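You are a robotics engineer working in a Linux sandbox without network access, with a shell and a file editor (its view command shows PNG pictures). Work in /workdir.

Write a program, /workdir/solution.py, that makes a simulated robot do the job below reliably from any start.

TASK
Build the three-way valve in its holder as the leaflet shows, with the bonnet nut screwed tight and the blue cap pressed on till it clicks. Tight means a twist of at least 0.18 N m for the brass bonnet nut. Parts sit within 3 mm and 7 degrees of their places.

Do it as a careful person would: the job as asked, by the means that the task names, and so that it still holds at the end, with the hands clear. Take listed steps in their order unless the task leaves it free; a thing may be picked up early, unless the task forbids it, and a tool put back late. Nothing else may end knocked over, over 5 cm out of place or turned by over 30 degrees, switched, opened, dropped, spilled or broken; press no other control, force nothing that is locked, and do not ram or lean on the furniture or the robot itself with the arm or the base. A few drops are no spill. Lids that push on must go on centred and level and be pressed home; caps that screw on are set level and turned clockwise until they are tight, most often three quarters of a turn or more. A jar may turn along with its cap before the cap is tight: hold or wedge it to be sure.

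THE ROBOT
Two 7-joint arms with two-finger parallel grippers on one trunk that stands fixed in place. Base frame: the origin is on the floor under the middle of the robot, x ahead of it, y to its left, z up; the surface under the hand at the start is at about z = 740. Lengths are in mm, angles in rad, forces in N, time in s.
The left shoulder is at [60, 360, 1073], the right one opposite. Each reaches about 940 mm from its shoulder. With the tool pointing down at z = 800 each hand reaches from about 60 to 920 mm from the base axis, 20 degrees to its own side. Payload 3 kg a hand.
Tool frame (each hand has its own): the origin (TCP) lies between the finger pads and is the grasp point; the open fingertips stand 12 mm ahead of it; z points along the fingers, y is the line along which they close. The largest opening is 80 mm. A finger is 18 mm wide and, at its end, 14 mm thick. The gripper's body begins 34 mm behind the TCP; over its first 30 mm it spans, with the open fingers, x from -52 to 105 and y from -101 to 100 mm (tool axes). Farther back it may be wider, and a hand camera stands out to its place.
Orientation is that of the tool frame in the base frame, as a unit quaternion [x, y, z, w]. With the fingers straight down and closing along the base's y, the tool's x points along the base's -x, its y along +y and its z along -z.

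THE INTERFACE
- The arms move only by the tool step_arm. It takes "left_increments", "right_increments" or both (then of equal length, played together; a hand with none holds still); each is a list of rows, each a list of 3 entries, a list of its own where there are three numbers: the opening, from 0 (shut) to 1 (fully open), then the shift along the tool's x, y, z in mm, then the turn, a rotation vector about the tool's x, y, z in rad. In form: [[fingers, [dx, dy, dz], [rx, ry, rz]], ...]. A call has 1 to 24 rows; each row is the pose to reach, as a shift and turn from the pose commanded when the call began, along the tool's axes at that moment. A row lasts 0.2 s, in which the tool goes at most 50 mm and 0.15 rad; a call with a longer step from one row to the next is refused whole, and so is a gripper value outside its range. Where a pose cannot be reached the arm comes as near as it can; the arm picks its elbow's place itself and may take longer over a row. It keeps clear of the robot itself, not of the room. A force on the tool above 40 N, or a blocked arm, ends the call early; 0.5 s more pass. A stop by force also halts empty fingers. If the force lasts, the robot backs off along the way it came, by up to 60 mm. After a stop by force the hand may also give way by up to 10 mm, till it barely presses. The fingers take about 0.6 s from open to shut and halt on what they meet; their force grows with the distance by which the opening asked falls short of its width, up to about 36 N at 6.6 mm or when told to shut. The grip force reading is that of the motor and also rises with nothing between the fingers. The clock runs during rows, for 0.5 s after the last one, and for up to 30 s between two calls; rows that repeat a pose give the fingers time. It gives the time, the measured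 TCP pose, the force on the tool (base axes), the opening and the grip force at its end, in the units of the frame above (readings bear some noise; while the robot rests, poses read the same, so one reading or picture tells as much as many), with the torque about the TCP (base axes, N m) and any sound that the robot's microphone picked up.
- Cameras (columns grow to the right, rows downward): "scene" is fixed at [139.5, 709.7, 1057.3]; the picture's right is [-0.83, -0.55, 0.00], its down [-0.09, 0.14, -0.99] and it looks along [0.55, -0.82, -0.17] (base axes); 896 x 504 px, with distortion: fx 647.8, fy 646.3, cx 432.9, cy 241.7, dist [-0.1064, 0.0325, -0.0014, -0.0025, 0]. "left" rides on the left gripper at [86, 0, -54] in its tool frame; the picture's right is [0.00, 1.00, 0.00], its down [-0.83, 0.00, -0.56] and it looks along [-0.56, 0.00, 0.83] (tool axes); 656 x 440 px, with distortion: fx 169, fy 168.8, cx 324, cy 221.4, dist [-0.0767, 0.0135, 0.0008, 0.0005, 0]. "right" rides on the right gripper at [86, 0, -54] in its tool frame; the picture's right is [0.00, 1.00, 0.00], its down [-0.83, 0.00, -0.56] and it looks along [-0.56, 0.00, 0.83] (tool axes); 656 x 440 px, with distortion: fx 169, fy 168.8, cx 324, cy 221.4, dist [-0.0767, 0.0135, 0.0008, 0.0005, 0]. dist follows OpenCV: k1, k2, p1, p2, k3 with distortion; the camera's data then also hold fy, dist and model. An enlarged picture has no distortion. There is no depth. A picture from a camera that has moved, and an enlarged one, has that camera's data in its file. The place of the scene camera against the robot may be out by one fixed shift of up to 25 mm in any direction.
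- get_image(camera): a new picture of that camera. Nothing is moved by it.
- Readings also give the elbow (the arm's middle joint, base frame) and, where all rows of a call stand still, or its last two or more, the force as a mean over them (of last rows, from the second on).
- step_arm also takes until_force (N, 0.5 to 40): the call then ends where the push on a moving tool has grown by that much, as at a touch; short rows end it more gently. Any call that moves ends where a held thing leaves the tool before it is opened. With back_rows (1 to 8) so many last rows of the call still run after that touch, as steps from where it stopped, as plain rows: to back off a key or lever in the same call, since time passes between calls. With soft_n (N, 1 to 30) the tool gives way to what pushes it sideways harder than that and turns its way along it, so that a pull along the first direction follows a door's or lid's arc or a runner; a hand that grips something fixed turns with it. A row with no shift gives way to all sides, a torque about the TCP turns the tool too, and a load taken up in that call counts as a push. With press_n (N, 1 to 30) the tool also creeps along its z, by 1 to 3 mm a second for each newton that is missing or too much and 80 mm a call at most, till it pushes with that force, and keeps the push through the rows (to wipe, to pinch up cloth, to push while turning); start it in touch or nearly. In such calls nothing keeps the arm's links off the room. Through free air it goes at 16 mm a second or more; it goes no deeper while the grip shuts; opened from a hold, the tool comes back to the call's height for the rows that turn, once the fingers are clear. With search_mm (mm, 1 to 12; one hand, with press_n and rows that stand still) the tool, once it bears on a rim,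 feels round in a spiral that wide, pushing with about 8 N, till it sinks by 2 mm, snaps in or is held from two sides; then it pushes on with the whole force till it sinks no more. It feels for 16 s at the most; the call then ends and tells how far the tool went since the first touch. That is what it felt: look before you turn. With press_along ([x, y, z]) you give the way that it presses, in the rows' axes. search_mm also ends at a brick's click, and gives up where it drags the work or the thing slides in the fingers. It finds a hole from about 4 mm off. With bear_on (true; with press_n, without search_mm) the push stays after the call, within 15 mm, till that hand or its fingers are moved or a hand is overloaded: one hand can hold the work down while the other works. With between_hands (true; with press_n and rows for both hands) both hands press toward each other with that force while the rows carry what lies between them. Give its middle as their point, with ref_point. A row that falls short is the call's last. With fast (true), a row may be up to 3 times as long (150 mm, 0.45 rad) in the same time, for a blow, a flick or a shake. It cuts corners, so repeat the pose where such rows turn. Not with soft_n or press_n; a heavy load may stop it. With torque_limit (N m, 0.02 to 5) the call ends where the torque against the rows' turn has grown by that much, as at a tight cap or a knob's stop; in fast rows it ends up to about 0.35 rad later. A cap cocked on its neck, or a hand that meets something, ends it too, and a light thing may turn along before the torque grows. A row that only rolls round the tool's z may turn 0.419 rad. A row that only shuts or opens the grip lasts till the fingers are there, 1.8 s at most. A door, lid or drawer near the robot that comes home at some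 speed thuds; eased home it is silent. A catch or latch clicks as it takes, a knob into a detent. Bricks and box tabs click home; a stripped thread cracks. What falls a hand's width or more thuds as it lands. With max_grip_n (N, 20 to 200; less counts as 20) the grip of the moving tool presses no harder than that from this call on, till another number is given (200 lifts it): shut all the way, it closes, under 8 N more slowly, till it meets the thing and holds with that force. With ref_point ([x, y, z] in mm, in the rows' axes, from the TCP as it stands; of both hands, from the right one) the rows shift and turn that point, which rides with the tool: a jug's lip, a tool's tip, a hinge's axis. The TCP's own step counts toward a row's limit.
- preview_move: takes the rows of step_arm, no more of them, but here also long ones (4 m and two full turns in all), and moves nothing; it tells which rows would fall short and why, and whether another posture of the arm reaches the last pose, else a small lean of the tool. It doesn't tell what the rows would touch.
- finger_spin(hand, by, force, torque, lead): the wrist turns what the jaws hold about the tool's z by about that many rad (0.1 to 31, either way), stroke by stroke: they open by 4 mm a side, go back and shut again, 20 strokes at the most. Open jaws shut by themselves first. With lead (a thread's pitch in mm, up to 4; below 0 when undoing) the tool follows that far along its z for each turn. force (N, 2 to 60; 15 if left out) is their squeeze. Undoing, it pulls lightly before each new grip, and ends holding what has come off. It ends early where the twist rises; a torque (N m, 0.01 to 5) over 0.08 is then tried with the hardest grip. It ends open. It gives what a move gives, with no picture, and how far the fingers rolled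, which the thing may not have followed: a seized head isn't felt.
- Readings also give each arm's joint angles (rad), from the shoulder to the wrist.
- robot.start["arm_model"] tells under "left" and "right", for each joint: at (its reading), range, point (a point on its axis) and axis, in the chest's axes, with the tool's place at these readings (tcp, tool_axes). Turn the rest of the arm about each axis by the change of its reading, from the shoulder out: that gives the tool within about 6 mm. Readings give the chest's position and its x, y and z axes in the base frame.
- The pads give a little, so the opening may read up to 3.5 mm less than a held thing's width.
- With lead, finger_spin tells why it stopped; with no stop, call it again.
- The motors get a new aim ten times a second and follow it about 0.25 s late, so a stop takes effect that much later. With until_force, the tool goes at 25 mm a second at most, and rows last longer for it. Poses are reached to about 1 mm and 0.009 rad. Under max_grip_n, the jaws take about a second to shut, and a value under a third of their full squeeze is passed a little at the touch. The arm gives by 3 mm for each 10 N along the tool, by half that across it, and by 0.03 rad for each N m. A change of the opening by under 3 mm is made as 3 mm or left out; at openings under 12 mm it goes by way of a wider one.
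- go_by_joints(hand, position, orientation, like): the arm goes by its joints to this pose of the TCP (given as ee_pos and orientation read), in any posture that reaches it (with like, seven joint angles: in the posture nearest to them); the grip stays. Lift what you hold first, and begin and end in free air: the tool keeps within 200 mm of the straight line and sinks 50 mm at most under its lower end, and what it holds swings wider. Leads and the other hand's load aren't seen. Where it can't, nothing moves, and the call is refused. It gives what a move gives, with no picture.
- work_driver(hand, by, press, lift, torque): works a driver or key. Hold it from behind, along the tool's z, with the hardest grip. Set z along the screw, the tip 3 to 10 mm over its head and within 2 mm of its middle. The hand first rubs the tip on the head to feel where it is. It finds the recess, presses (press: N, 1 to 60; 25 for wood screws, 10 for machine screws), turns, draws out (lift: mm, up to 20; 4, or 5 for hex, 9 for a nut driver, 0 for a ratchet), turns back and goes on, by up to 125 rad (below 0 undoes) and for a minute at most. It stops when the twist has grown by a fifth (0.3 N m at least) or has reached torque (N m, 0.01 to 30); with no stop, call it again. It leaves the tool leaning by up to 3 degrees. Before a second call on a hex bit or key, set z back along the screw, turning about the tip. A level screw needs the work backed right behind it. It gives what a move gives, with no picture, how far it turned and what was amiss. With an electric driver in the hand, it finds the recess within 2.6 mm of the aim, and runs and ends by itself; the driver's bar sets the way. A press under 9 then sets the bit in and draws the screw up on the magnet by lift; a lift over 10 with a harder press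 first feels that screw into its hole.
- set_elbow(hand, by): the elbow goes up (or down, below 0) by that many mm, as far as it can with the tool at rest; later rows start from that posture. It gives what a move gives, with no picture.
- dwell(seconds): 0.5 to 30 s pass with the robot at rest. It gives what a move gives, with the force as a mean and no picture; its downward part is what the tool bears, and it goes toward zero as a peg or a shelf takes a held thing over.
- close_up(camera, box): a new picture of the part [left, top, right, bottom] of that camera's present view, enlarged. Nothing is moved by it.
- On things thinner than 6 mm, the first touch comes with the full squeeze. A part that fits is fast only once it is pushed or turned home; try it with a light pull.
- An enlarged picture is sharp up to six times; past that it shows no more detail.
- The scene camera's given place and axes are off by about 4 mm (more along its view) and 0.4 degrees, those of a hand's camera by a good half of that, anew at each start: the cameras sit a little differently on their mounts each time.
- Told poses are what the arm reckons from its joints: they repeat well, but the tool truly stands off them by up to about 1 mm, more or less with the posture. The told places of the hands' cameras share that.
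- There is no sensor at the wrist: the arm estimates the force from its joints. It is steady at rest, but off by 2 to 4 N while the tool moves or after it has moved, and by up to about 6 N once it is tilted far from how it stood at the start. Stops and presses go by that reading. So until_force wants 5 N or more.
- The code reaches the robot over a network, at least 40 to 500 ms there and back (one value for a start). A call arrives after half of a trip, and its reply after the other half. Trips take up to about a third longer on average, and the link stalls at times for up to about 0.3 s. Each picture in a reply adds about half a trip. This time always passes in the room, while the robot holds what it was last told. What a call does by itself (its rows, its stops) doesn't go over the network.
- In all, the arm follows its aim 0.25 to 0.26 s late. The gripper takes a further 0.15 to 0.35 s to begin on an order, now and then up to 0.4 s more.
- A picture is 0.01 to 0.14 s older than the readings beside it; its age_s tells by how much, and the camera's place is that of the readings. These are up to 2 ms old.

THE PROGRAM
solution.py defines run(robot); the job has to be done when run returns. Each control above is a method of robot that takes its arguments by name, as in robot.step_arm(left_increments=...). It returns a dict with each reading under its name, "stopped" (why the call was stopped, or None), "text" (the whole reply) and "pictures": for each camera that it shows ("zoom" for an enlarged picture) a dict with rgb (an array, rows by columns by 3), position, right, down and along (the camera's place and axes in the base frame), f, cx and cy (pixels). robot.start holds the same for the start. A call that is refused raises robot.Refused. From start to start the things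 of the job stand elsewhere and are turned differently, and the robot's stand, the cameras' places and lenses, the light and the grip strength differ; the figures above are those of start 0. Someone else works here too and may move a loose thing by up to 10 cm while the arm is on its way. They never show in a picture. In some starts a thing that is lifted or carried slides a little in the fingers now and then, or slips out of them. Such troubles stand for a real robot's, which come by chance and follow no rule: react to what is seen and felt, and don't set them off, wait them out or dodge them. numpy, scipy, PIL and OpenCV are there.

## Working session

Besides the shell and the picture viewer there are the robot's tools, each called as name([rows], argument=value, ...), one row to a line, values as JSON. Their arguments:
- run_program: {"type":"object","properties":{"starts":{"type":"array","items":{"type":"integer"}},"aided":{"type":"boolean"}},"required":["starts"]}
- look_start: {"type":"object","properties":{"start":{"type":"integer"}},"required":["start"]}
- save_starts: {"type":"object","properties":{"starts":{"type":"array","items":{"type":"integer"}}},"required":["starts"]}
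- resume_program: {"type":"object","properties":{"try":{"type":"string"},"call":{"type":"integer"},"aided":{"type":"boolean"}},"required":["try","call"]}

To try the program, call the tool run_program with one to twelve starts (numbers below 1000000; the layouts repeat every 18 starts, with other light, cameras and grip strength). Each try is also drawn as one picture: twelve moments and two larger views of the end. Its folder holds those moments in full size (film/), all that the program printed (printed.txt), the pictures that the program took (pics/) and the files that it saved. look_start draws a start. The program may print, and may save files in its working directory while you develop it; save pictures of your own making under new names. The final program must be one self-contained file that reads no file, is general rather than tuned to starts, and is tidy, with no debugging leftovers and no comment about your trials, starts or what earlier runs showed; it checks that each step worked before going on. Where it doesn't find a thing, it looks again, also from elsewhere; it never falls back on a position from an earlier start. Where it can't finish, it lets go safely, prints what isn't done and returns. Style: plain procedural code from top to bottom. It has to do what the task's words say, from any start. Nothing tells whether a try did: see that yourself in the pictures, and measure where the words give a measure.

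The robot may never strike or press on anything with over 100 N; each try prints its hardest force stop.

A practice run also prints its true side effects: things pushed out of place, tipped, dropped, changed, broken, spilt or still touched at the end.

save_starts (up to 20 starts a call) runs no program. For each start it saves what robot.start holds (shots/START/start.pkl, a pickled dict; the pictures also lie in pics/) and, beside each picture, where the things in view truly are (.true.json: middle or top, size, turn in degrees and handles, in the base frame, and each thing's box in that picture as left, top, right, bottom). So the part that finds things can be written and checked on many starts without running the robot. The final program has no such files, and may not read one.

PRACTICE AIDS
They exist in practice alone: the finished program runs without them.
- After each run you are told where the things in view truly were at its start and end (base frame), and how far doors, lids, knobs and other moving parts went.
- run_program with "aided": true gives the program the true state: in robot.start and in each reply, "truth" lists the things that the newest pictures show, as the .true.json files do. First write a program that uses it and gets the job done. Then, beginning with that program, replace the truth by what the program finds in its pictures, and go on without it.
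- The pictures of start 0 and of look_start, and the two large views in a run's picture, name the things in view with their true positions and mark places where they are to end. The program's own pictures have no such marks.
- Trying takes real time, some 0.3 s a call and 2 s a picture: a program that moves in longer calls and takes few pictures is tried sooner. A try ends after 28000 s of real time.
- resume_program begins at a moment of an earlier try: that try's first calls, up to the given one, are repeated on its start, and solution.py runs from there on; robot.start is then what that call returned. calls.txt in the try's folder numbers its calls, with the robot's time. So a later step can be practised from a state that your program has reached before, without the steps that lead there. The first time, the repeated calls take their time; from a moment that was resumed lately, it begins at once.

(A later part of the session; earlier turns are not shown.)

View /workdir/runs/052_start134/film.png

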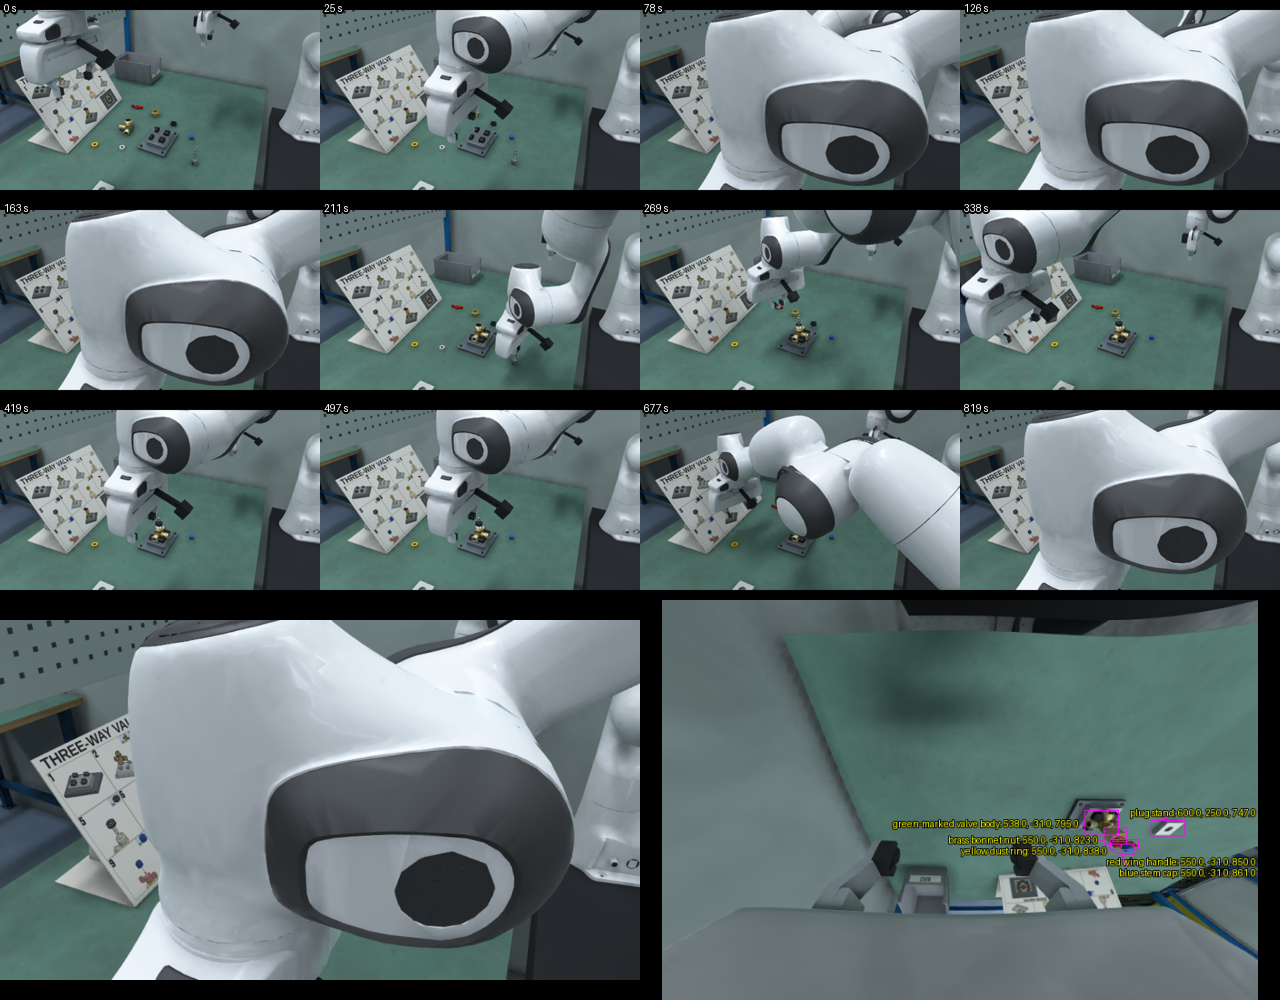

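```bash
cd /workdir && sed -n 1,470p solution.py
```

```text
"""Builds the three-way valve in its holder.

The hand cameras are calibrated on the fingers, and all things are located by fitting solid models to the
edges in the pictures. Each part is measured on the table, in the hand and in its place.
Lengths are in mm, angles in rad, forces in N; poses are 4 x 4 matrices.
"""
import cv2
import numpy as np
from scipy import ndimage
from scipy.spatial.transform import Rotation

TABLE, PLATE = 740.0, 11.7
EDGE_CONTRAST = 0.03
GOOD_MATCH, FAIR_MATCH = 0.67, 0.52
PORTS = (0, -np.pi / 2, np.pi)
ORDER = ("body", "stem", "packing", "gland", "nut", "dust ring", "handle", "cap")
KEYED = ("body", "stem", "handle")

# The map of the table: its cells' size and middles.
CELL = 2.0
MAP_X, MAP_Y = np.meshgrid(np.arange(200, 1100, CELL), np.arange(-650, 650, CELL), indexing="ij")
MAP_CELLS = np.dstack([MAP_X, MAP_Y, np.full(MAP_X.shape, TABLE)])

TABLE_COLOUR = [(-0.11, 0.11), (-0.08, 0.08), (-1.2, 0.7)]
PLATE_COLOUR = [(-0.3, 0.11), (-0.24, 0.08), (-0.35, 0.27)]

# For each thing, the largest first: its turn of symmetry, its radius, the height of its most telling face, and the
# ranges of its colour against that of the table (log green/red, log green/blue, log brightness).
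LOOKS = {
    "holder": (2 * np.pi, 60, 15, [(-0.4, -0.1), (-0.3, 0.0), (-3, 3)]),
    "stand": (np.pi / 2, 28, 14, [(-0.35, -0.17), (-0.16, 0.02), (0.05, 3)]),
    "body": (2 * np.pi, 26, 20, [(-0.7, -0.15), (0.12, 0.65), (-3, 3)]),
    "stem": (np.pi / 2, 9, 22, [(-0.35, -0.12), (-0.2, 0.02), (-0.3, 3)]),
    "nut": (np.pi / 3, 18, 18, [(-0.6, -0.18), (-0.15, 0.65), (-3, 3)]),
    "handle": (np.pi, 14, 9, [(-3, -0.65), (-0.3, 0.25), (-3, 3)]),
    "gland": (0, 13, 10, [(-0.32, -0.12), (-0.3, -0.08), (-3, 0.05)]),
    "dust ring": (0, 12, 7, [(-0.7, -0.25), (0.6, 3), (-3, 3)]),
    "packing": (0, 10, 7, [(-0.35, -0.17), (-0.16, 0.02), (-0.1, 3)]),
    "cap": (0, 9, 9, [(-0.15, 1), (-3, -0.4), (-3, 3)]),
}
MIRRORING = {"stem": 0.7}

HANDS = ("left", "right")
SIDE = {"left": 1, "right": -1}
PARKING = {"left": (380, 430, 1000), "right": (380, -410, 1000)}
DOWN = np.diag([-1.0, 1.0, -1.0])
UPPER_ARM, FOREARM, REACH = 326.6, 392.8, 710.0
TILTS = np.radians([0, 8, 14, 20, 25, 30, 34, -14, -24, -32, -40, -49])
RESTING_TILTS = np.radians(np.arange(-52, 51, 2))

# The hand camera: its place and pitch in the tool frame, and the lens of its full picture.
CAMERA_PLACE, CAMERA_PITCH = (85.3, 0, -55), np.radians(34.25)
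LENS_F, LENS_CENTRE, LENS_BEND, PICTURE = 169.0, np.array([324, 221.4]), (-0.0767, 0.0135), np.array([656, 440])
SURVEY_BOXES = ([130, 0, 330, 135], [318, 0, 518, 135], [130, 130, 330, 265], [318, 130, 518, 265])

# Edges of a fingertip in the tool frame, with y counted outward from the pad's face.
FINGER_LINES = np.array([[[7.24, 1.5, 10.37], [7.39, 8.0, 10.42]], [[8.68, 9.43, -5.2], [8.56, 9.48, 9.01]],
                         [[8.63, 14.37, -4.51], [8.55, 14.34, 8.02]], [[-8.62, 0.79, -5.91], [-8.67, 7.29, -6.06]],
                         [[8.0, 8.04, -6.22], [-8.0, 8.03, -6.25]]])

# For each part: the height over its foot that the pads' ends grip, and the good grips, each as the turn of the
# hand against the part (in degrees) and the width there. Those as wide as the first serve for putting it in.
GRIPS = {
    "body": (35.0, [(angle, 28.0) for angle in range(30, 360, 60)]),
    "stem": (60.7, [(angle, 7.0) for angle in range(0, 360, 90)]),
    "packing": (7.0, [(angle, 19.2) for angle in range(0, 360, 10)]),
    "gland": (8.5, [(angle, 26.0) for angle in range(0, 360, 10)]),
    "nut": (13.0, [(angle, 34.0 if angle % 60 else 38.5) for angle in range(30, 361, 30)]),
    "dust ring": (5.2, [(angle, 24.0) for angle in range(0, 360, 10)]),
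    "handle": (5.2, [(end + angle, 22.0) for end in (0, 180) for angle in range(-33, 34, 11)]
               + [(90, 56.0), (270, 56.0)]),
    "cap": (5.2, [(angle, 18.0) for angle in range(0, 360, 10)]),
}

# For each part that has fallen over: the bars that can be gripped across, each as a point, its axis and its width.
BARS = {
    "body": [((0, 0, 43), 2, 28), ((0, -30, 12), 1, 23.6), ((30, 0, 12), 0, 23.6), ((-30, 0, 12), 0, 23.6)],
    "stem": [((0, 0, 42), 2, 10), ((0, 0, 12), 2, 19.2)],
    "packing": [((0, 0, 4), 2, 19.2)],
    "gland": [((0, 0, 8), 2, 26)],
    "nut": [((0, 0, 11), 2, 39)],
    "dust ring": [((0, 0, 4), 2, 24)],
    "handle": [((0, 0, 10), 2, 55)],
    "cap": [((0, 0, 5), 2, 18)],
}
SKEWS = np.radians([0, 20, -20, 40, -40])

# The ways in which a part can rest other than upright: its turn about its axis and how far it is tipped, in degrees.
UPRIGHT = [(0, 0)]
TUMBLES = {
    "body": [(-90, 90), (45, 122), (135, 122), (90, 133), (0, 133), (180, 133), (0, 180)],
    "stem": [(0, 90), (45, 90)],
    "packing": [(0, 90)],
    "gland": [(0, 180), (0, 90)],
    "nut": [(0, 180), (0, 90)],
    "dust ring": [(0, 90)],
    "handle": [(0, 180), (90, 154), (75, 90), (90, 90), (105, 90)],
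    "cap": [(0, 180), (0, 90)],
}

# The height of each part's foot over the holder's when it is in its place, and the part's own height.
SEATS = {"body": 30.8, "stem": 47.6, "packing": 71.3, "gland": 79, "nut": 72.8, "dust ring": 95,
         "handle": 103, "cap": 115.6}
HEIGHTS = {"holder": 30, "stand": 14, "body": 51, "stem": 76, "packing": 8, "gland": 12, "nut": 22, "dust ring": 8,
           "handle": 16, "cap": 12}
MIDDLES = {"body": (0, -6, 19)}
NUT_TWIST = 0.4
HANDLE_PLAY = np.radians(6)


# ---------------------------------------------------------------- poses

def unit(v):
    return v / np.linalg.norm(v, axis=-1, keepdims=True)


def turn(vector):
    return Rotation.from_rotvec(np.asarray(vector, float)).as_matrix()


def pose_of(position=(0, 0, 0), axes=None):
    pose = np.eye(4)
    pose[:3, 3] = position
    if axes is not None:
        pose[:3, :3] = axes
    return pose


def upright(x, y, z, yaw=0.0):
    return pose_of((x, y, z), turn([0, 0, yaw]))


def shifted(pose, shift):
    """The pose moved along the axes of the frame that it is given in."""
    return pose_of(shift) @ pose


def carry(pose, points):
    """Points that are given in a pose's own frame, in the frame that the pose is given in."""
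    return np.asarray(points, float) @ pose[:3, :3].T + pose[:3, 3]


def wrap(angle, period=2 * np.pi):
    return (angle + period / 2) % period - period / 2


def yaw_of(pose):
    return np.arctan2(pose[1, 0] - pose[0, 1], pose[0, 0] + pose[1, 1])


def heading_of(vector):
    return np.arctan2(vector[1], vector[0])


def angle_between(first, second):
    return Rotation.from_matrix(first[:3, :3] @ second[:3, :3].T).magnitude()


def lean_of(pose):
    return np.arccos(np.clip(pose[2, 2], -1, 1))


# ---------------------------------------------------------------- solid models

def solid(profile, sides=None, pose=None, hole=False):
    """Round about z, with (radius, z) as its profile; or a prism whose sides stand out by the profile."""
    return {"profile": np.array(profile, float), "sides": sides, "hole": hole,
            "pose": np.eye(4) if pose is None else pose}


def polygon(distances):
    """The normals of evenly turned sides, and how far each stands from the axis."""
    angles = 2 * np.pi * np.arange(len(distances)) / len(distances)
    return np.stack([np.cos(angles), np.sin(angles)], 1), np.array(distances, float)


def block(x, y, z, chamfer=0.0):
    """A box over the given ranges, with its top edges chamfered."""
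    profile = [(0, z[0]), (0, z[1] - chamfer)] + ([(-chamfer, z[1])] if chamfer else [])
    return solid(profile, polygon([x[1], y[1], -x[0], -y[0]]))


def plate(corners, thickness):
    """A flat piece across y, with these (x, z) corners counterclockwise."""
    corners = np.array(corners, float)
    normals = unit(np.roll(corners, -1, 0) - corners) @ [[0, -1], [1, 0]]
    return solid([(0, -thickness / 2), (0, thickness / 2)], (normals, (normals * corners).sum(1)),
                 pose_of(axes=turn([np.pi / 2, 0, 0])))


def placed(model, pose):
    return [dict(part, pose=pose @ part["pose"]) for part in model]


def inside(model, points, slack=0.15):
    """Which of the points lie in a model, deeper than the slack."""
    flat = points.reshape(-1, 3).T.astype(np.float32)
    filled, hollow = np.zeros((2, flat.shape[1]), bool)
    for part in model:
        back = np.linalg.inv(part["pose"]).astype(np.float32)
        radii, heights = part["profile"].T
        give = -slack if part["hole"] else slack
        z = back[2, :3] @ flat + back[2, 3]
        level = np.flatnonzero((z > heights[0] + give) & (z < heights[-1] - give))
        across = back[:2, :3] @ flat[:, level] + back[:2, 3:]
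        if part["sides"] is None:
            out = np.sqrt((across * across).sum(0))
        else:
            out = (part["sides"][0] @ across - part["sides"][1][:, None]).max(0, initial=-99)
        (hollow if part["hole"] else filled)[level[out < np.interp(z[level], heights, radii) - give]] = True
    return (filled & ~hollow).reshape(points.shape[:-1])


def solid_edges(part, eye, spacing):
    """Points and directions along the rims, corners and contours of one solid, in its own frame."""
    lines, points, tangents = [], [], []
    profile = part["profile"]
    if part["sides"] is None:
        for radius, z in profile:
            angles = np.linspace(0, 2 * np.pi, max(8, int(2 * np.pi * radius / spacing)), endpoint=False)
            points.append(np.stack([radius * np.cos(angles), radius * np.sin(angles), 0 * angles + z], 1))
            tangents.append(np.stack([-np.sin(angles), np.cos(angles), 0 * angles], 1))
        for (r0, z0), (r1, z1) in zip(profile[:-1], profile[1:]):
            if z1 - z0 < 0.5 or part["hole"]:
                continue
            cosine = (r0 + (r1 - r0) / (z1 - z0) * (eye[2] - z0)) / max(np.hypot(eye[0], eye[1]), 1e-6)
            if abs(cosine) < 1:
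                for angle in np.arctan2(eye[1], eye[0]) + np.array([-1, 1]) * np.arccos(cosine):
                    c, s = np.cos(angle), np.sin(angle)
                    lines.append(([r0 * c, r0 * s, z0], [r1 * c, r1 * s, z1]))
    else:
        normals, distances = part["sides"]
        pairs = np.stack([normals, np.roll(normals, -1, 0)], 1)
        loops = []
        for grown, z in profile:
            offsets = np.stack([distances, np.roll(distances, -1)], 1) + grown
            corners = np.linalg.solve(pairs, offsets[..., None])[..., 0]
            loops.append(np.column_stack([corners, np.full(len(corners), z)]))
            lines += zip(loops[-1], np.roll(loops[-1], -1, 0))
        for below, above in zip(loops[:-1], loops[1:]):
            lines += zip(below, above)
    line_points, line_tangents = along_lines(lines, spacing)
    return np.vstack(points + [line_points]), np.vstack(tangents + [line_tangents])


def along_lines(lines, spacing):
    """Points and directions along straight lines, each given by its two ends."""
    points, tangents = [np.zeros((0, 3))], [np.zeros((0, 3))]
    for start, end in np.array(lines, float):
        count = int(np.linalg.norm(end - start) / spacing)
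        if count:
            points.append(start + np.outer((np.arange(count) + 0.5) / count, end - start))
            tangents.append(np.tile(unit(end - start), (count, 1)))
    return np.vstack(points), np.vstack(tangents)


def hidden(model, points, eye):
    """Which of the points a model hides from the eye."""
    steps = np.cumsum(np.linspace(0.3, 2.7, 60))
    return inside(model, points[:, None] + steps[:, None] * unit(eye - points)[:, None]).any(1)


def visible_edges(model, pose, view, spacing):
    """The edges of a model that a view shows, in the model's frame."""
    back = np.linalg.inv(pose)
    eye = carry(back, view["pose"][:3, 3])
    points, tangents = [], []
    for part in model:
        p, t = solid_edges(part, carry(np.linalg.inv(part["pose"]), eye), spacing)
        points.append(carry(part["pose"], p))
        tangents.append(t @ part["pose"][:3, :3].T)
    points, tangents = np.vstack(points), np.vstack(tangents)
    shown = in_picture(view, project(view, carry(pose, points)), 3)
    points, tangents = points[shown], tangents[shown]
    shown = ~hidden(model, points, eye)
    for screen in view["covers"]:
        shown &= ~hidden(placed(screen, back), points, eye)
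    return points[shown], tangents[shown]


# ---------------------------------------------------------------- pictures
# A view is a dict: its "image", the camera's "pose", "f" and "centre", and the models that hide things ("covers").

def lens_of(view):
    """The matrix that takes a point to its pixel times its depth, and its depth."""
    (cx, cy), f = view["centre"], view["f"]
    return pose_of(axes=[[f, 0, cx], [0, f, cy], [0, 0, 1]]) @ np.linalg.inv(view["pose"])


def project(view, points):
    local = carry(np.linalg.inv(view["pose"]), points)
    return view["f"] * local[..., :2] / np.maximum(local[..., 2:], 1.0) + view["centre"]


def in_picture(view, pixels, margin=0):
    return ((pixels > margin) & (pixels < np.array(view["image"].shape[1::-1]) - 1 - margin)).all(-1)


def sample(image, pixels):
    """The image's values at any array of pixels."""
    flat = pixels.reshape(-1, 2).astype(np.float32)
    rows = np.pad(flat, ((0, -len(flat) % 1024 + 1024), (0, 0))).reshape(-1, 1024, 2)
    values = cv2.remap(image, rows, None, cv2.INTER_LINEAR, borderMode=cv2.BORDER_REPLICATE)
    return values.reshape((-1,) + image.shape[2:])[:len(flat)].reshape(pixels.shape[:-1] + image.shape[2:])


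def projected_edges(view, pose, points, tangents):
    """Pixels and picture normals of model edges."""
    pixels = project(view, carry(pose, points))
    along = unit(project(view, carry(pose, points + 0.05 * tangents)) - pixels + 1e-9)
    return pixels, np.stack([-along[..., 1], along[..., 0]], -1)


def nearest_edges(view, pixels, normals, reach):
    """How far along each normal the picture has an edge, and a weight that is 0 where it has none."""
    offsets = np.arange(-reach - 1.5, reach + 1.6, 0.5)
    along = np.stack([normals[:, 1], -normals[:, 0]], 1)
    line = pixels[:, None] + offsets[:, None] * normals[:, None]
    colours = sum(sample(view["image"], line + k * along[:, None]) for k in (-1.5, 0, 1.5)) / 3
    change = np.linalg.norm(colours[:, 4:] - colours[:, :-4], axis=-1)
    level = colours[:, 2:-2].mean(-1)
    before, here, after = change[:, :-2], change[:, 1:-1], change[:, 2:]
    offsets = offsets[3:-3]
    contrast = here / (level[:, 1:-1] + 40)
    peak = (here >= before) & (here > after) & (contrast > EDGE_CONTRAST)
    strength = np.minimum(contrast / (4 * EDGE_CONTRAST), 1)
    best = (peak * np.sqrt(contrast) * np.exp(-(offsets / reach) ** 2)).argmax(1)
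    pick = (np.arange(len(pixels)), best)
    fine = 0.25 * (before[pick] - after[pick]) / np.minimum(before[pick] - 2 * here[pick] + after[pick], -1e-6)
    return offsets[best] + fine * peak[pick], strength[pick] * peak[pick]


def fit_edges(views, edges, pose, spread, reaches, prior=None):
    """Moves a pose till the edges lie on those of the pictures.

    edges(view, pose) gives the model's points and directions; spread holds how far the shifts and turns
    (along the frame's axes) may leave the prior. Returns the pose and the share of edges that were found.
    """
    prior = pose if prior is None else prior
    stiffness = 1 / np.maximum(spread, 1e-6) ** 2
    for number, reach in enumerate(reaches):
        if number % 3 == 0:
            shapes = [edges(view, pose) for view in views]
        slopes, gaps, weights = [np.zeros((0, 6))], [np.zeros(0)], [np.zeros(0)]
        for view, (points, tangents) in zip(views, shapes):
            if not len(points):
                continue
            pixels, normals = projected_edges(view, pose, points, tangents)
            gap, weight = nearest_edges(view, pixels, normals, reach)
            spots = carry(pose, points)
            slope = np.stack([((project(view, spots + 0.01 * axis) - pixels) * normals).sum(1) / 0.01
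                              for axis in np.eye(3)], 1)
            slopes.append(np.hstack([slope, np.cross(spots - pose[:3, 3], slope)]))
            gaps.append(gap)
            weights.append(weight)
        slope, gap, weight = np.vstack(slopes), np.concatenate(gaps), np.concatenate(weights)
        if len(gap) < 10:
            return pose, 0.0
        off = np.r_[pose[:3, 3] - prior[:3, 3], Rotation.from_matrix(pose[:3, :3] @ prior[:3, :3].T).as_rotvec()]
        step = np.zeros(6)
        for scale in (0.6 * reach, 0.4 * reach, 0.25 * reach):
            trust = 0.1 * weight / (1 + ((gap - slope @ step) / max(scale, 0.5)) ** 2) ** 2
            step = np.linalg.solve(slope.T @ (trust[:, None] * slope) + np.diag(stiffness),
                                   slope.T @ (trust * gap) - stiffness * off)
        pose = pose_of(pose[:3, 3] + step[:3], turn(step[3:]) @ pose[:3, :3])
    return pose, float(np.mean((weight > 0) & (np.abs(gap - slope @ step) < 1.0)))


def edge_field(view, blur):
    """The direction of the picture's edges as a doubled angle, spread over so many pixels."""
    image, blur = view["image"], max(1, round(blur))
    gx, gy = (cv2.Sobel(image, cv2.CV_32F, dx, 1 - dx) / 4 for dx in (1, 0))
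    xx, yy, xy, level = (cv2.transform(part, np.ones((1, 3))) for part in (gx * gx, gy * gy, gx * gy, image / 3))
    strength = xx + yy + (3 * EDGE_CONTRAST * (level + 40)) ** 2
    gain = float(np.hypot(blur, 1.5) / 1.5)
    return [cv2.GaussianBlur(part / strength, (0, 0), blur) * gain for part in (xx - yy, 2 * xy)]


def scan_edges(views, edges, poses, shifts, tolerance):
    """How well the edges match the pictures, from 0 to about 1, for each of the poses at each of the shifts."""
    totals, counts = np.zeros((len(poses), len(shifts))), np.zeros((len(poses), 1))
    for view in views:
        fields = edge_field(view, tolerance * pixels_per_mm(view, poses[0][:3, 3]))
        lens = lens_of(view)
        moves = np.float32(lens[:3, :3] @ shifts.T)[..., None]
        for number, pose in enumerate(poses):
            points, tangents = edges(view, pose)
            if len(points) < 8:
                continue
            nx, ny = np.float32(projected_edges(view, pose, points, tangents)[1].T)
            u, v, depth = np.float32(carry(lens @ pose, points).T[:, None]) + moves
            cosine, sine = (cv2.remap(field, u / depth, v / depth, cv2.INTER_LINEAR) for field in fields)
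            totals[number] += np.minimum(cosine * (nx * nx - ny * ny) + sine * (2 * nx * ny), 1).sum(1)
            counts[number] += len(points)
    return totals / np.maximum(counts, 1)


def pixels_per_mm(view, point):
    return view["f"] / max(carry(np.linalg.inv(view["pose"]), point)[2], 30.0)


def grid(step, x, y, z=0.0):
    """Shifts by whole steps, up to x, y and z to both sides."""
    ranges = [step * np.arange(-int(r / step), int(r / step) + 1) for r in (x, y, z)]
    return np.stack(np.meshgrid(*ranges), -1).reshape(-1, 3)


# ---------------------------------------------------------------- the things

def port_axis(azimuth, height):
    return upright(0, 0, height, azimuth) @ pose_of(axes=turn([0, np.pi / 2, 0]))


def ring(radius, bottom, top):
    return [solid([(radius, bottom + 0.3), (radius, top - 0.5), (radius - 0.5, top)]),
            solid([(5.3, 0), (5.3, top - 0.8), (6.1, top)], hole=True)]


def holder_model():
    model = [block((-70, 70), (-52, 52), (0, PLATE)), block((-46, 46), (-42, 26), (PLATE, 30))]
    for side in (-1, 1):
        for x, y in (((12.4, 32), (-32, -12.4)), ((14.1, 34), (12.4, 24))):
            model.append(block(sorted(side * np.array(x)), y, (30, 44.5), 2.4))
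    return model


def body_model():
    model = [solid([(13.8, 0.5), (13.8, 28)]), solid([(0, 28), (0, 35.2), (-0.8, 36)], polygon([13.75] * 6)),
             solid([(12.5, 36), (12.5, 39.2)]), solid([(14, 39.2), (14, 48.6), (12.2, 50.5)]),
             solid([(9.9, 20), (9.9, 49.8), (10.6, 50.5)], hole=True)]
    for azimuth in PORTS:
        axis = port_axis(azimuth, 12)
        model += [solid([(10.6, 8), (10.6, 24.4)], pose=axis), solid([(11.8, 24.4), (11.8, 36), (9.9, 38)], pose=axis),
                  solid([(7.6, 25), (7.6, 38)], pose=axis, hole=True)]
    return model


def stem_model():
    return [solid([(9.6, 0.5), (9.6, 23), (9, 23.6)]), solid([(5, 23.6), (5, 53.6), (4.2, 54.5)]),
            solid([(0, 54.5), (0, 65.4), (-0.9, 66.3)], polygon([3.5] * 4)),
            solid([(2.3, 66.3), (2.3, 72), (2.8, 73), (2.8, 74.5), (1.7, 76)])]


def handle_model():
    wing = [plate([(9, 0.3), (26.5, 0.3), (28.2, 12.5), (26.2, 15.7), (19, 15.7), (9, 8.4)], 5.4)]
    hub = [solid([(11, 0.3), (11, 11.4), (10.4, 12)]), solid([(0, 0), (0, 12)], polygon([3.8] * 4), hole=True)]
    return hub + wing + placed(wing, upright(0, 0, 0, np.pi))


MODELS = {
    "holder": holder_model(),
    "stand": [block((-26, 26), (-26, 26), (0, 14)), solid([(10.3, 2), (10.3, 14)], hole=True)],
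    "body": body_model(),
    "stem": stem_model(),
    "packing": ring(9.6, 0, 8),
    "gland": ring(13, 4, 12) + [solid([(9.5, 0), (9.5, 4.3)])],
    "nut": [solid([(0, 0), (0, 20.3), (-1.7, 22)], polygon([17] * 6)),
            solid([(14.4, 0), (14.4, 18)], hole=True), solid([(5.6, 17), (5.6, 22)], hole=True)],
    "dust ring": ring(12, 0, 8),
    "handle": handle_model(),
    "cap": [solid([(9, 0), (9, 9.7), (7.5, 12)]), solid([(3.7, 0), (2.9, 0.9), (2.9, 9)], hole=True)],
}
PIECES = {name: [carry(part["pose"], solid_edges(part, np.array([0, 0, 999]), 1.5)[0]) for part in model]
          for name, model in MODELS.items()}
OUTLINES = {name: np.vstack(pieces) for name, pieces in PIECES.items()}


def middle(name, pose):
    return carry(pose, MIDDLES.get(name, [0, 0, HEIGHTS[name] / 2]))
```

```bash
cd /workdir && sed -n 470,900p solution.py
```

```text
def top_of(name, pose):
    return carry(pose, OUTLINES[name])[:, 2].max()


def ground_of(name, pose):
    return max(carry(pose, OUTLINES[name])[:, 2].min(), TABLE)


def rest_poses(name, tumble, point):
    """The poses of a thing that rests in one way with its middle over a point, at all turns that differ."""
    spin, tip = np.radians(tumble)
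    pose = pose_of(axes=turn([0, tip, 0]) @ turn([0, 0, spin]))
    pose[:3, 3] = -middle(name, pose) * [1, 1, 0] - [0, 0, carry(pose, OUTLINES[name])[:, 2].min() if tip else 0]
    period = LOOKS[name][0] if tumble[1] % 180 == 0 else 2 * np.pi
    return [upright(*point, yaw) @ pose for yaw in np.arange(0, max(period - 1e-3, 1e-3), np.radians(10))]


# ---------------------------------------------------------------- finding things

def tones(view):
    """The picture's colours against that of the table."""
    if "tones" not in view:
        logs = np.log(view["image"] + 6)
        both = np.dstack([logs[..., 1] - logs[..., 0], logs[..., 1] - logs[..., 2], logs.mean(2)])
        spots = both[::4, ::4].reshape(-1, 3)
        green = spots[(spots[:, 0] > 0.17) & (spots[:, 0] < 0.5) & (spots[:, 1] > 0.02) & (spots[:, 1] < 0.25)]
        view["tones"] = both - (np.median(green, 0) if len(green) > 200 else np.array([0.29, 0.12, 4.6], np.float32))
    return view["tones"]


def coloured(view, ranges):
    low, high = np.array(ranges, float).T
    return cv2.inRange(tones(view), low, high).astype(np.float32) / 255


def cells_near(point, radius):
    return np.hypot(MAP_X - point[0], MAP_Y - point[1]) < radius


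def cells_under(points):
    cells = np.round((points[..., :2] - [MAP_X[0, 0], MAP_Y[0, 0]]) / CELL).astype(int)
    return tuple(np.clip(cells, 0, np.array(MAP_X.shape) - 1).T)


def on_map(view, marks, height):
    """Marks in a view, taken to the cells of the map as things of this height; 0 where the view shows nothing."""
    cells = [[0, CELL, MAP_X[0, 0]], [CELL, 0, MAP_Y[0, 0]], [0, 0, TABLE + height], [0, 0, 1]]
    return cv2.warpPerspective(marks, lens_of(view)[:3] @ cells, MAP_X.shape[::-1],
                               flags=cv2.INTER_LINEAR | cv2.WARP_INVERSE_MAP)


def bare_table(views):
    bare = np.any([on_map(view, coloured(view, TABLE_COLOUR), 0) > 0.5 for view in views], 0)
    return ndimage.binary_opening(bare, np.ones((3, 3)))


def wider_than(cells, size, margin=0):
    """Those of the cells that belong to a patch of at least this size (mm)."""
    count = 2 * int(size / CELL / 2) + 1
    return ndimage.maximum_filter(ndimage.minimum_filter(cells, count, mode="nearest"), count + 2 * int(margin / CELL))


def furniture_heights(bare):
    """The heights of large things: the leaflet rises steeply from its near edge, and a wall may end the table."""
    large = wider_than(~np.pad(bare, 80, "edge"), 70)
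    labels, _ = ndimage.label(large)
    areas = np.bincount(labels.ravel()) * CELL ** 2
    large = (large & (areas[labels] > 35000))[80:-80, 80:-80] & (np.cumsum(bare, 0) > 20)
    depth = np.cumsum(large, 0) * CELL
    heights = large * np.minimum(5 + 2 * ndimage.maximum_filter1d(depth, 41, 1), 270)
    return np.where(bare.sum(0) < 20, 270, heights)


def open_table(bare, furniture):
    """The cells where loose things can be."""
    closed = ndimage.minimum_filter(ndimage.maximum_filter(bare, 25), 25, mode="constant")
    return ndimage.minimum_filter(ndimage.binary_fill_holes(closed) & (furniture == 0), 9)


def colour_peaks(views, name, allowed, level):
    """The likeliest places of a thing by its colour and size, each with the middle of its patch of colour."""
    _, radius, height, ranges = LOOKS[name]
    seen, hits, cells = 0, 0, MAP_CELLS + [0, 0, level]
    for view in views:
        green, tinted = coloured(view, TABLE_COLOUR), coloured(view, ranges)
        shown, green, tinted = (on_map(view, marks, level + height) for marks in (np.ones_like(green), green, tinted))
        larger = wider_than(ndimage.maximum_filter((shown > 0.99) & (green < 0.5), 3), 3 * radius + 15, 2)
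        seen, hits = seen + shown * ~larger, hits + tinted * ~larger
    share = (hits / np.maximum(seen, 1)).astype(np.float32)
    blurred = [cv2.GaussianBlur(share, (0, 0), k * radius / CELL) for k in (0.6, 1.3)]
    score = (blurred[0] - blurred[1]) * allowed
    peaks = np.flatnonzero((score == ndimage.maximum_filter(score, int(2 * radius / CELL))) & (score > 0.04))
    places = cells.reshape(-1, 3)[peaks[np.argsort(-score.flat[peaks])][:5]]
    around = 0.75 * np.ptp(OUTLINES[name], axis=0).max()
    return [(place, np.average(cells, (0, 1), share * allowed * cells_near(place, around) + 1e-9)) for place in places]


def model_edges(model, spacing):
    return lambda view, pose: visible_edges(model, pose, view, spacing)


def refine(views, model, pose, spread, reach, prior=None):
    """Fits a model from a pose that is within about reach (mm) of the truth."""
    scale = np.mean([pixels_per_mm(view, pose[:3, 3]) for view in views])
    reaches = np.maximum(np.array([1, 0.8, 0.6, 0.4, 0.3, 0.2]) * reach * scale, 2)
    return fit_edges(views, model_edges(model, max(0.6, 3 / scale)), pose, np.array(spread, float), reaches, prior)


def best_match(views, model, poses, shifts, tolerance):
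    """That one of the poses, at that one of the shifts, at which a model's edges match best."""
    scores = scan_edges(views, model_edges(model, 2 * tolerance), poses, shifts, tolerance)
    which, shift = np.unravel_index(scores.argmax(), scores.shape)
    return shifted(poses[which], shifts[shift])


def showing(views, point):
    """The three sharpest of the views that show a point."""
    views = [view for view in views if in_picture(view, project(view, point), 12)
             and not any(hidden(screen, point[None], view["pose"][:3, 3])[0] for screen in view["covers"])]
    return sorted(views, key=lambda view: -pixels_per_mm(view, point))[:3]


def share_of(marks, region):
    return marks[region].sum() / max(region.sum(), 1)


def silhouette(view, pieces):
    """The pixels that these convex sets of points cover."""
    covered = np.zeros(view["image"].shape[:2], np.uint8)
    for points in pieces:
        cv2.fillConvexPoly(covered, cv2.convexHull(np.int32(project(view, points) + 0.5)), 1)
    return covered


def filling(views, name, pose):
    """How well a thing's outline is filled, up to 1: with its own colour, not the table's, and none spilling over.

    A thing that stands may have a backdrop of its own colour; one that lies is seen mostly against the table.
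    """
    scores, backdrop = [], 1 if lean_of(pose) < 0.3 else 0.3
    for view in views:
        outside = 1 - silhouette(view, [carry(pose, points) for points in PIECES[name]])
        away = cv2.distanceTransform(outside, cv2.DIST_L2, 3) / pixels_per_mm(view, pose[:3, 3])
        own, matt = coloured(view, LOOKS[name][3]), 1 - MIRRORING.get(name, 0)
        within, near, far = away == 0, (away > 1) & (away < 6), (away > 14) & (away < 20)
        gaps = matt * share_of(coloured(view, TABLE_COLOUR), within)
        lack = max(1 - share_of(own, within) / (0.1 + 0.25 * matt), 0)
        spill = max(share_of(own, near) - backdrop * share_of(own, far), 0)
        scores.append(max(1 - gaps - 0.7 * lack - spill, 0))
    return np.mean(scores)


def match_resting(views, name, poses, span, tolerance):
    """The best fit of a thing that rests within a span (mm) of one of these poses, and its quality up to 1."""
    start = best_match(views, MODELS[name], poses, grid(tolerance, span, span), tolerance)
    give = 0 if abs(start[2, 2]) > 0.999 else 0.06
    spread = [9, 9, 0.5, give, give, 0.3 * (len(poses) > 1)]
    pose, share = refine(views, MODELS[name], start, spread, 2.3 * tolerance)
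    return pose, (share + filling(views, name, pose)) / 2


def search(views, name, allowed, level=0.0):
    """The matches of a thing in these views, each as a pose and its quality, the best first."""
    _, radius, height, _ = LOOKS[name]
    fits = []
    for peak, centre in colour_peaks(views, name, allowed, level):
        near = showing(views, peak + [0, 0, height])
        for tumble in UPRIGHT + TUMBLES.get(name, []) if near else []:
            point = centre if tumble[1] or name == "body" else peak
            span = 18 if name == "stem" and tumble[1] else min(3 + 0.45 * radius, 14)
            fits.append(match_resting(near, name, rest_poses(name, tumble, point), span, 0.6 + max(radius, span) / 30))
            if not tumble[1] and fits[-1][1] > GOOD_MATCH:
                break
        if any(quality > GOOD_MATCH + 0.1 * (lean_of(pose) > 0.3) for pose, quality in fits):
            break
    return sorted(fits, key=lambda fit: -fit[1] - 0.03 * fit[0][2, 2])


# ---------------------------------------------------------------- moving

class Trouble(Exception):
    """Something that keeps the job from going on."""


class Lost(Trouble):
    """A thing that isn't found anywhere."""


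def tool_pose(position, yaw, tilt=0.0):
    """The hand pointing down; at yaw 0 its camera is toward the robot, and a tilt above 0 lowers the camera."""
    return pose_of(position, turn([0, 0, yaw]) @ DOWN @ turn([0, -tilt, 0]))


def tool_yaw(pose):
    return np.arctan2(-pose[0, 1], pose[1, 1])


def other(hand):
    return "right" if hand == "left" else "left"


def shoulder(hand):
    return np.array([60.0, 360.0 * SIDE[hand], 1073.0])


def bearing(hand, pose):
    """The direction in which a hand stands from its shoulder."""
    x, y, _ = carry(pose, [0, 0, -100]) - shoulder(hand)
    return np.arctan2(y, x)


def wrist_turn(hand, pose):
    """How far the last joint stands from the middle of its range."""
    return wrap(tool_yaw(pose) - bearing(hand, pose) + SIDE[hand] * np.pi / 4)


def wrist(hand, pose):
    """Where the wrist is, from the shoulder."""
    flange = carry(pose, [0, 0, -207]) - shoulder(hand)
    return flange - 88 * unit(flange - (flange @ pose[:3, 2]) * pose[:3, 2])


def stretch(hand, pose):
    return np.linalg.norm(wrist(hand, pose))


def wrist_bend(hand, pose):
    """By how much the tool points more steeply down than the forearm."""
    x, y, z = wrist(hand, pose)
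    length = min(stretch(hand, pose), UPPER_ARM + FOREARM - 1)
    forearm = np.arccos((FOREARM ** 2 + length ** 2 - UPPER_ARM ** 2) / (2 * FOREARM * length)) + 0.21
    return np.arctan2(-pose[2, 2], pose[:2, 2] @ unit(np.array([x, y]))) - forearm - np.arctan2(-z, np.hypot(x, y))


def reachable(hand, pose):
    """Whether an arm gets to a pose without turning its wrist over or coming near the other, parked one."""
    twist = abs(wrist_turn(hand, pose))
    apart = np.linalg.norm((carry(pose, [0, 0, -100]) - PARKING[other(hand)])[:2])
    return (230 < stretch(hand, pose) < REACH and apart > 300
            and twist < 2.55 and wrist_bend(hand, pose) > 0.3 * max(twist, 1) - 0.55)


def measured(rig, hand):
    reading = rig["reading"]
    return pose_of(reading[hand + "_ee_pos"], Rotation.from_quat(reading[hand + "_orientation"]).as_matrix())


def width(rig, hand):
    return rig["reading"][hand + "_width"]


def drift(rig, hand):
    """How far the upper arm is rolled out of the posture in which the elbow stands upright."""
    return abs(rig["reading"][hand + "_joint angles"][2])


def play(rig, hand, poses, **options):
    """Leads a hand through the poses, a row for each. Returns why it was stopped, or None."""
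    for first in range(0, len(poses), 24):
        back = np.linalg.inv(rig["aim"][hand])
        steps = [back @ pose for pose in poses[first:first + 24]]
        rows = [[rig["opening"][hand] / 80, step[:3, 3].tolist(),
                 Rotation.from_matrix(step[:3, :3]).as_rotvec().tolist()] for step in steps]
        reading = rig["reading"] = rig["robot"].step_arm(**{hand + "_increments": rows}, **options)
        rig["aim"][hand] = rig["aim"][hand] @ steps[-1]
        rig["heard"] += str(reading.get("heard", ""))
        stopped = reading["stopped"] or ("out of reach" if "out of reach" in reading["text"] else None)
        if stopped or "press_n" in options:
            rig["aim"][hand] = shifted(measured(rig, hand), rig["offset"][hand])
        if "was blocked" in reading["text"] or "leant on" in reading["text"]:
            rig["bumps"] += 1
            rig["reading"] = rig["robot"].set_elbow(hand=hand, by=200)
            raise Trouble(f"the {hand} arm has met something")
        if rig["held"][hand] and (width(rig, hand) < 2 or "left the tool" in reading["text"]):
            name, rig["held"][hand] = rig["held"][hand][0], None
            raise Trouble(f"the {name} has slipped out of the hand")
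        if stopped:
            return stopped
    return None


def path(hand, start, end, step):
    """Poses along a straight line, turning the way round that the wrist allows."""
    swing = wrist_turn(hand, end) + bearing(hand, end) - wrist_turn(hand, start) - bearing(hand, start)
    rest = Rotation.from_matrix(turn([0, 0, -swing]) @ end[:3, :3] @ start[:3, :3].T).as_rotvec()
    shift = end[:3, 3] - start[:3, 3]
    count = int(max(np.linalg.norm(shift) / step, (abs(swing) + np.linalg.norm(rest)) / 0.14)) + 1
    return [pose_of(start[:3, 3] + k * shift, turn([0, 0, k * swing]) @ turn(k * rest) @ start[:3, :3])
            for k in np.arange(1, count + 1) / count]


def route(rig, hand, stations, step):
    """Poses from where a hand is by way of the stations."""
    poses = [rig["aim"][hand]]
    for station in stations:
        poses += path(hand, poses[-1], station, step) if not np.allclose(station, poses[-1]) else []
    return poses[1:] or poses


def move(rig, hand, *stations, step=35.0, settle=3):
    """Moves a hand through free air by way of these poses."""
    poses = route(rig, hand, stations, step)
    stopped = play(rig, hand, poses + poses[-1:] * settle)
    if stopped:
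        raise Trouble(f"the {hand} arm was stopped on its way ({stopped})")


def feel(rig, hand, *stations, force, step=2.0):
    """Moves a hand slowly by way of these poses till it touches something. Tells whether it did."""
    return play(rig, hand, route(rig, hand, stations, step), until_force=force) is not None


def raise_elbow(rig, hand):
    """Keeps the forearm of a tilted hand off the table."""
    if rig["aim"][hand][2, 2] > -0.95:
        rig["reading"] = rig["robot"].set_elbow(hand=hand, by=120)


def at_height(pose, z):
    return shifted(pose, [0, 0, z - pose[2, 3]])


def set_opening(rig, hand, opening):
    rig["opening"][hand] = float(opening)
    play(rig, hand, [rig["aim"][hand]] * 3)


# ---------------------------------------------------------------- looking

def camera_mount():
    c, s = np.cos(CAMERA_PITCH), np.sin(CAMERA_PITCH)
    return pose_of(CAMERA_PLACE, np.array([[0, 1, 0], [-c, 0, -s], [-s, 0, c]]).T)


def finger_model(opening):
    """The fingers in the tool frame, a little larger than they are."""
    return [block((-x, x), sorted(side * (opening / 2 + np.array(y))), z) for side in (-1, 1)
            for x, y, z in ((9.3, (-0.2, 15), (-8, 12.3)), (11, (3, 28), (-40, -8)))]


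def picture(rig, hand, box):
    """An enlarged picture as a view. It also tells where the hand is more finely than the readings do."""
    shot = rig["robot"].close_up(camera=hand, box=[float(edge) for edge in box])["pictures"]["zoom"]
    axes = Rotation.from_matrix(np.stack([shot["right"], shot["down"], shot["along"]], 1)).as_matrix()
    tool = rig["aim"][hand] = pose_of(shot["position"], axes) @ np.linalg.inv(camera_mount())
    rig["offset"][hand] = (tool - measured(rig, hand))[:3, 3]
    view = {"pose": tool @ rig["mount"][hand], "f": shot["f"], "centre": np.array([shot["cx"], shot["cy"]]),
            "image": cv2.GaussianBlur(shot["rgb"].astype(np.float32), (0, 0), 0.7),
            "tool": tool, "width": width(rig, hand), "covers": [placed(finger_model(width(rig, hand)), tool)]}
    return view


def look_at(rig, hand, point, radius):
    """A view that takes in a ball about a point."""
    local = carry(np.linalg.inv(rig["aim"][hand] @ rig["mount"][hand]), point)
    ball = local + radius * unit(grid(1, 1, 1, 1) + 1e-9)
    flat = ball[:, :2] / np.maximum(ball[:, 2:], 20)
    square = np.minimum((flat ** 2).sum(1, keepdims=True), 4)
    pixels = LENS_F * flat * (1 + LENS_BEND[0] * square + LENS_BEND[1] * square ** 2) + LENS_CENTRE
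    size = PICTURE * np.clip((np.ptp(pixels, axis=0) / PICTURE).max(), 1 / 6, 0.6)
    corner = np.clip((pixels.min(0) + pixels.max(0) - size) / 2, 0, PICTURE - size)
    return picture(rig, hand, [*corner, *(corner + size)])


def finger_edges(view, pose):
    lines = np.concatenate([(FINGER_LINES + [0, view["width"] / 2, 0]) * [1, side, 1] for side in (-1, 1)])
    points, tangents = along_lines(lines, 0.6)
    shown = in_picture(view, project(view, carry(pose, points)), 3)
    return points[shown], tangents[shown]


def calibrate(rig, hand):
    """Finds how a hand's camera sits on its mount from the pictures of its fingers."""
    views = []
    for opening, columns in ((8, [324]), (80, [235, 413])):
        for _ in range(2):  # the second time lets the fingers come to rest
            set_opening(rig, hand, opening)
        views += [dict(picture(rig, hand, [u - 55, 252, u + 55, 326]), pose=camera_mount()) for u in columns]
    shifts = grid(0.8, 10, 6, 12)
    scores = scan_edges(views, finger_edges, [np.eye(4)], shifts, 0.5)[0]
    fits = []
    for _ in range(4):
        best = shifts[scores.argmax()]
        scores[np.linalg.norm(shifts - best, axis=1) < 2.5] = -1
        fits.append(fit_edges(views, finger_edges, pose_of(best), np.array([9, 9, 9, 0.003, 0.003, 0.003]),
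                              [8, 6, 4, 3, 2, 2]))
    fingers, share = max(fits, key=lambda fit: fit[1])
    rig["mount"][hand] = np.linalg.inv(fingers) @ camera_mount()
    return share > 0.6


# ---------------------------------------------------------------- keeping track of the table

def heights_of(name, pose):
    """The map of a thing's heights over the table."""
    heights = np.zeros(MAP_X.shape)
    near = cells_near(pose[:3, 3], 95)
    levels = np.arange(1, top_of(name, pose) - TABLE + 3, 2.0)
    points = np.stack(np.broadcast_arrays(MAP_X[near, None], MAP_Y[near, None], TABLE + levels), -1)
    filled = inside(placed([part for part in MODELS[name] if not part["hole"]], pose), points, -1.0)
    heights[near] = (filled * (levels + 1)).max(1)
    return heights


def note(rig, name, pose):
    """Remembers where a thing is; None for one that is in the hand or lost."""
    rig["poses"].pop(name, None)
    rig["heights"].pop(name, None)
    if pose is not None:
        rig["poses"][name], rig["heights"][name] = pose, heights_of(name, pose)


def obstacles(rig, but=None):
    return np.max([rig["furniture"]] + [heights for name, heights in rig["heights"].items() if name != but], 0)


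# ---------------------------------------------------------------- planning
# A grip is a dict: the "hand", the tool's pose ("grasp"), the part's pose in the tool frame ("held"), the part's
# width between the pads ("size") and the "opening" to come down with.

def hand_points(opening):
    """Points on the underside of the fingers, the gripper's body and its camera, in the tool frame."""
    boxes = [((-9, 9), side * (opening / 2 + np.array(y)), (z, z)) for side in (-1, 1)
             for y, z in (((0, 15), 12), ((0, 28), -10))]
    boxes += [((-21, 21), (-102, 102), (-34, -34)), ((-50, 50), (-35, 35), (-40, -40)),
              ((-26, -26), (-102, 102), (-95, -60)), ((26, 26), (-102, 102), (-95, -60)),
              ((52, 96), (-24, 24), (-50, -50)), ((112, 112), (-24, 24), (-75, -66))]
    ranges = [[np.linspace(low, high, int(abs(high - low) / 4) + 1) for low, high in box] for box in boxes]
    return np.vstack([np.stack(np.meshgrid(*axes), -1).reshape(-1, 3) for axes in ranges])
```

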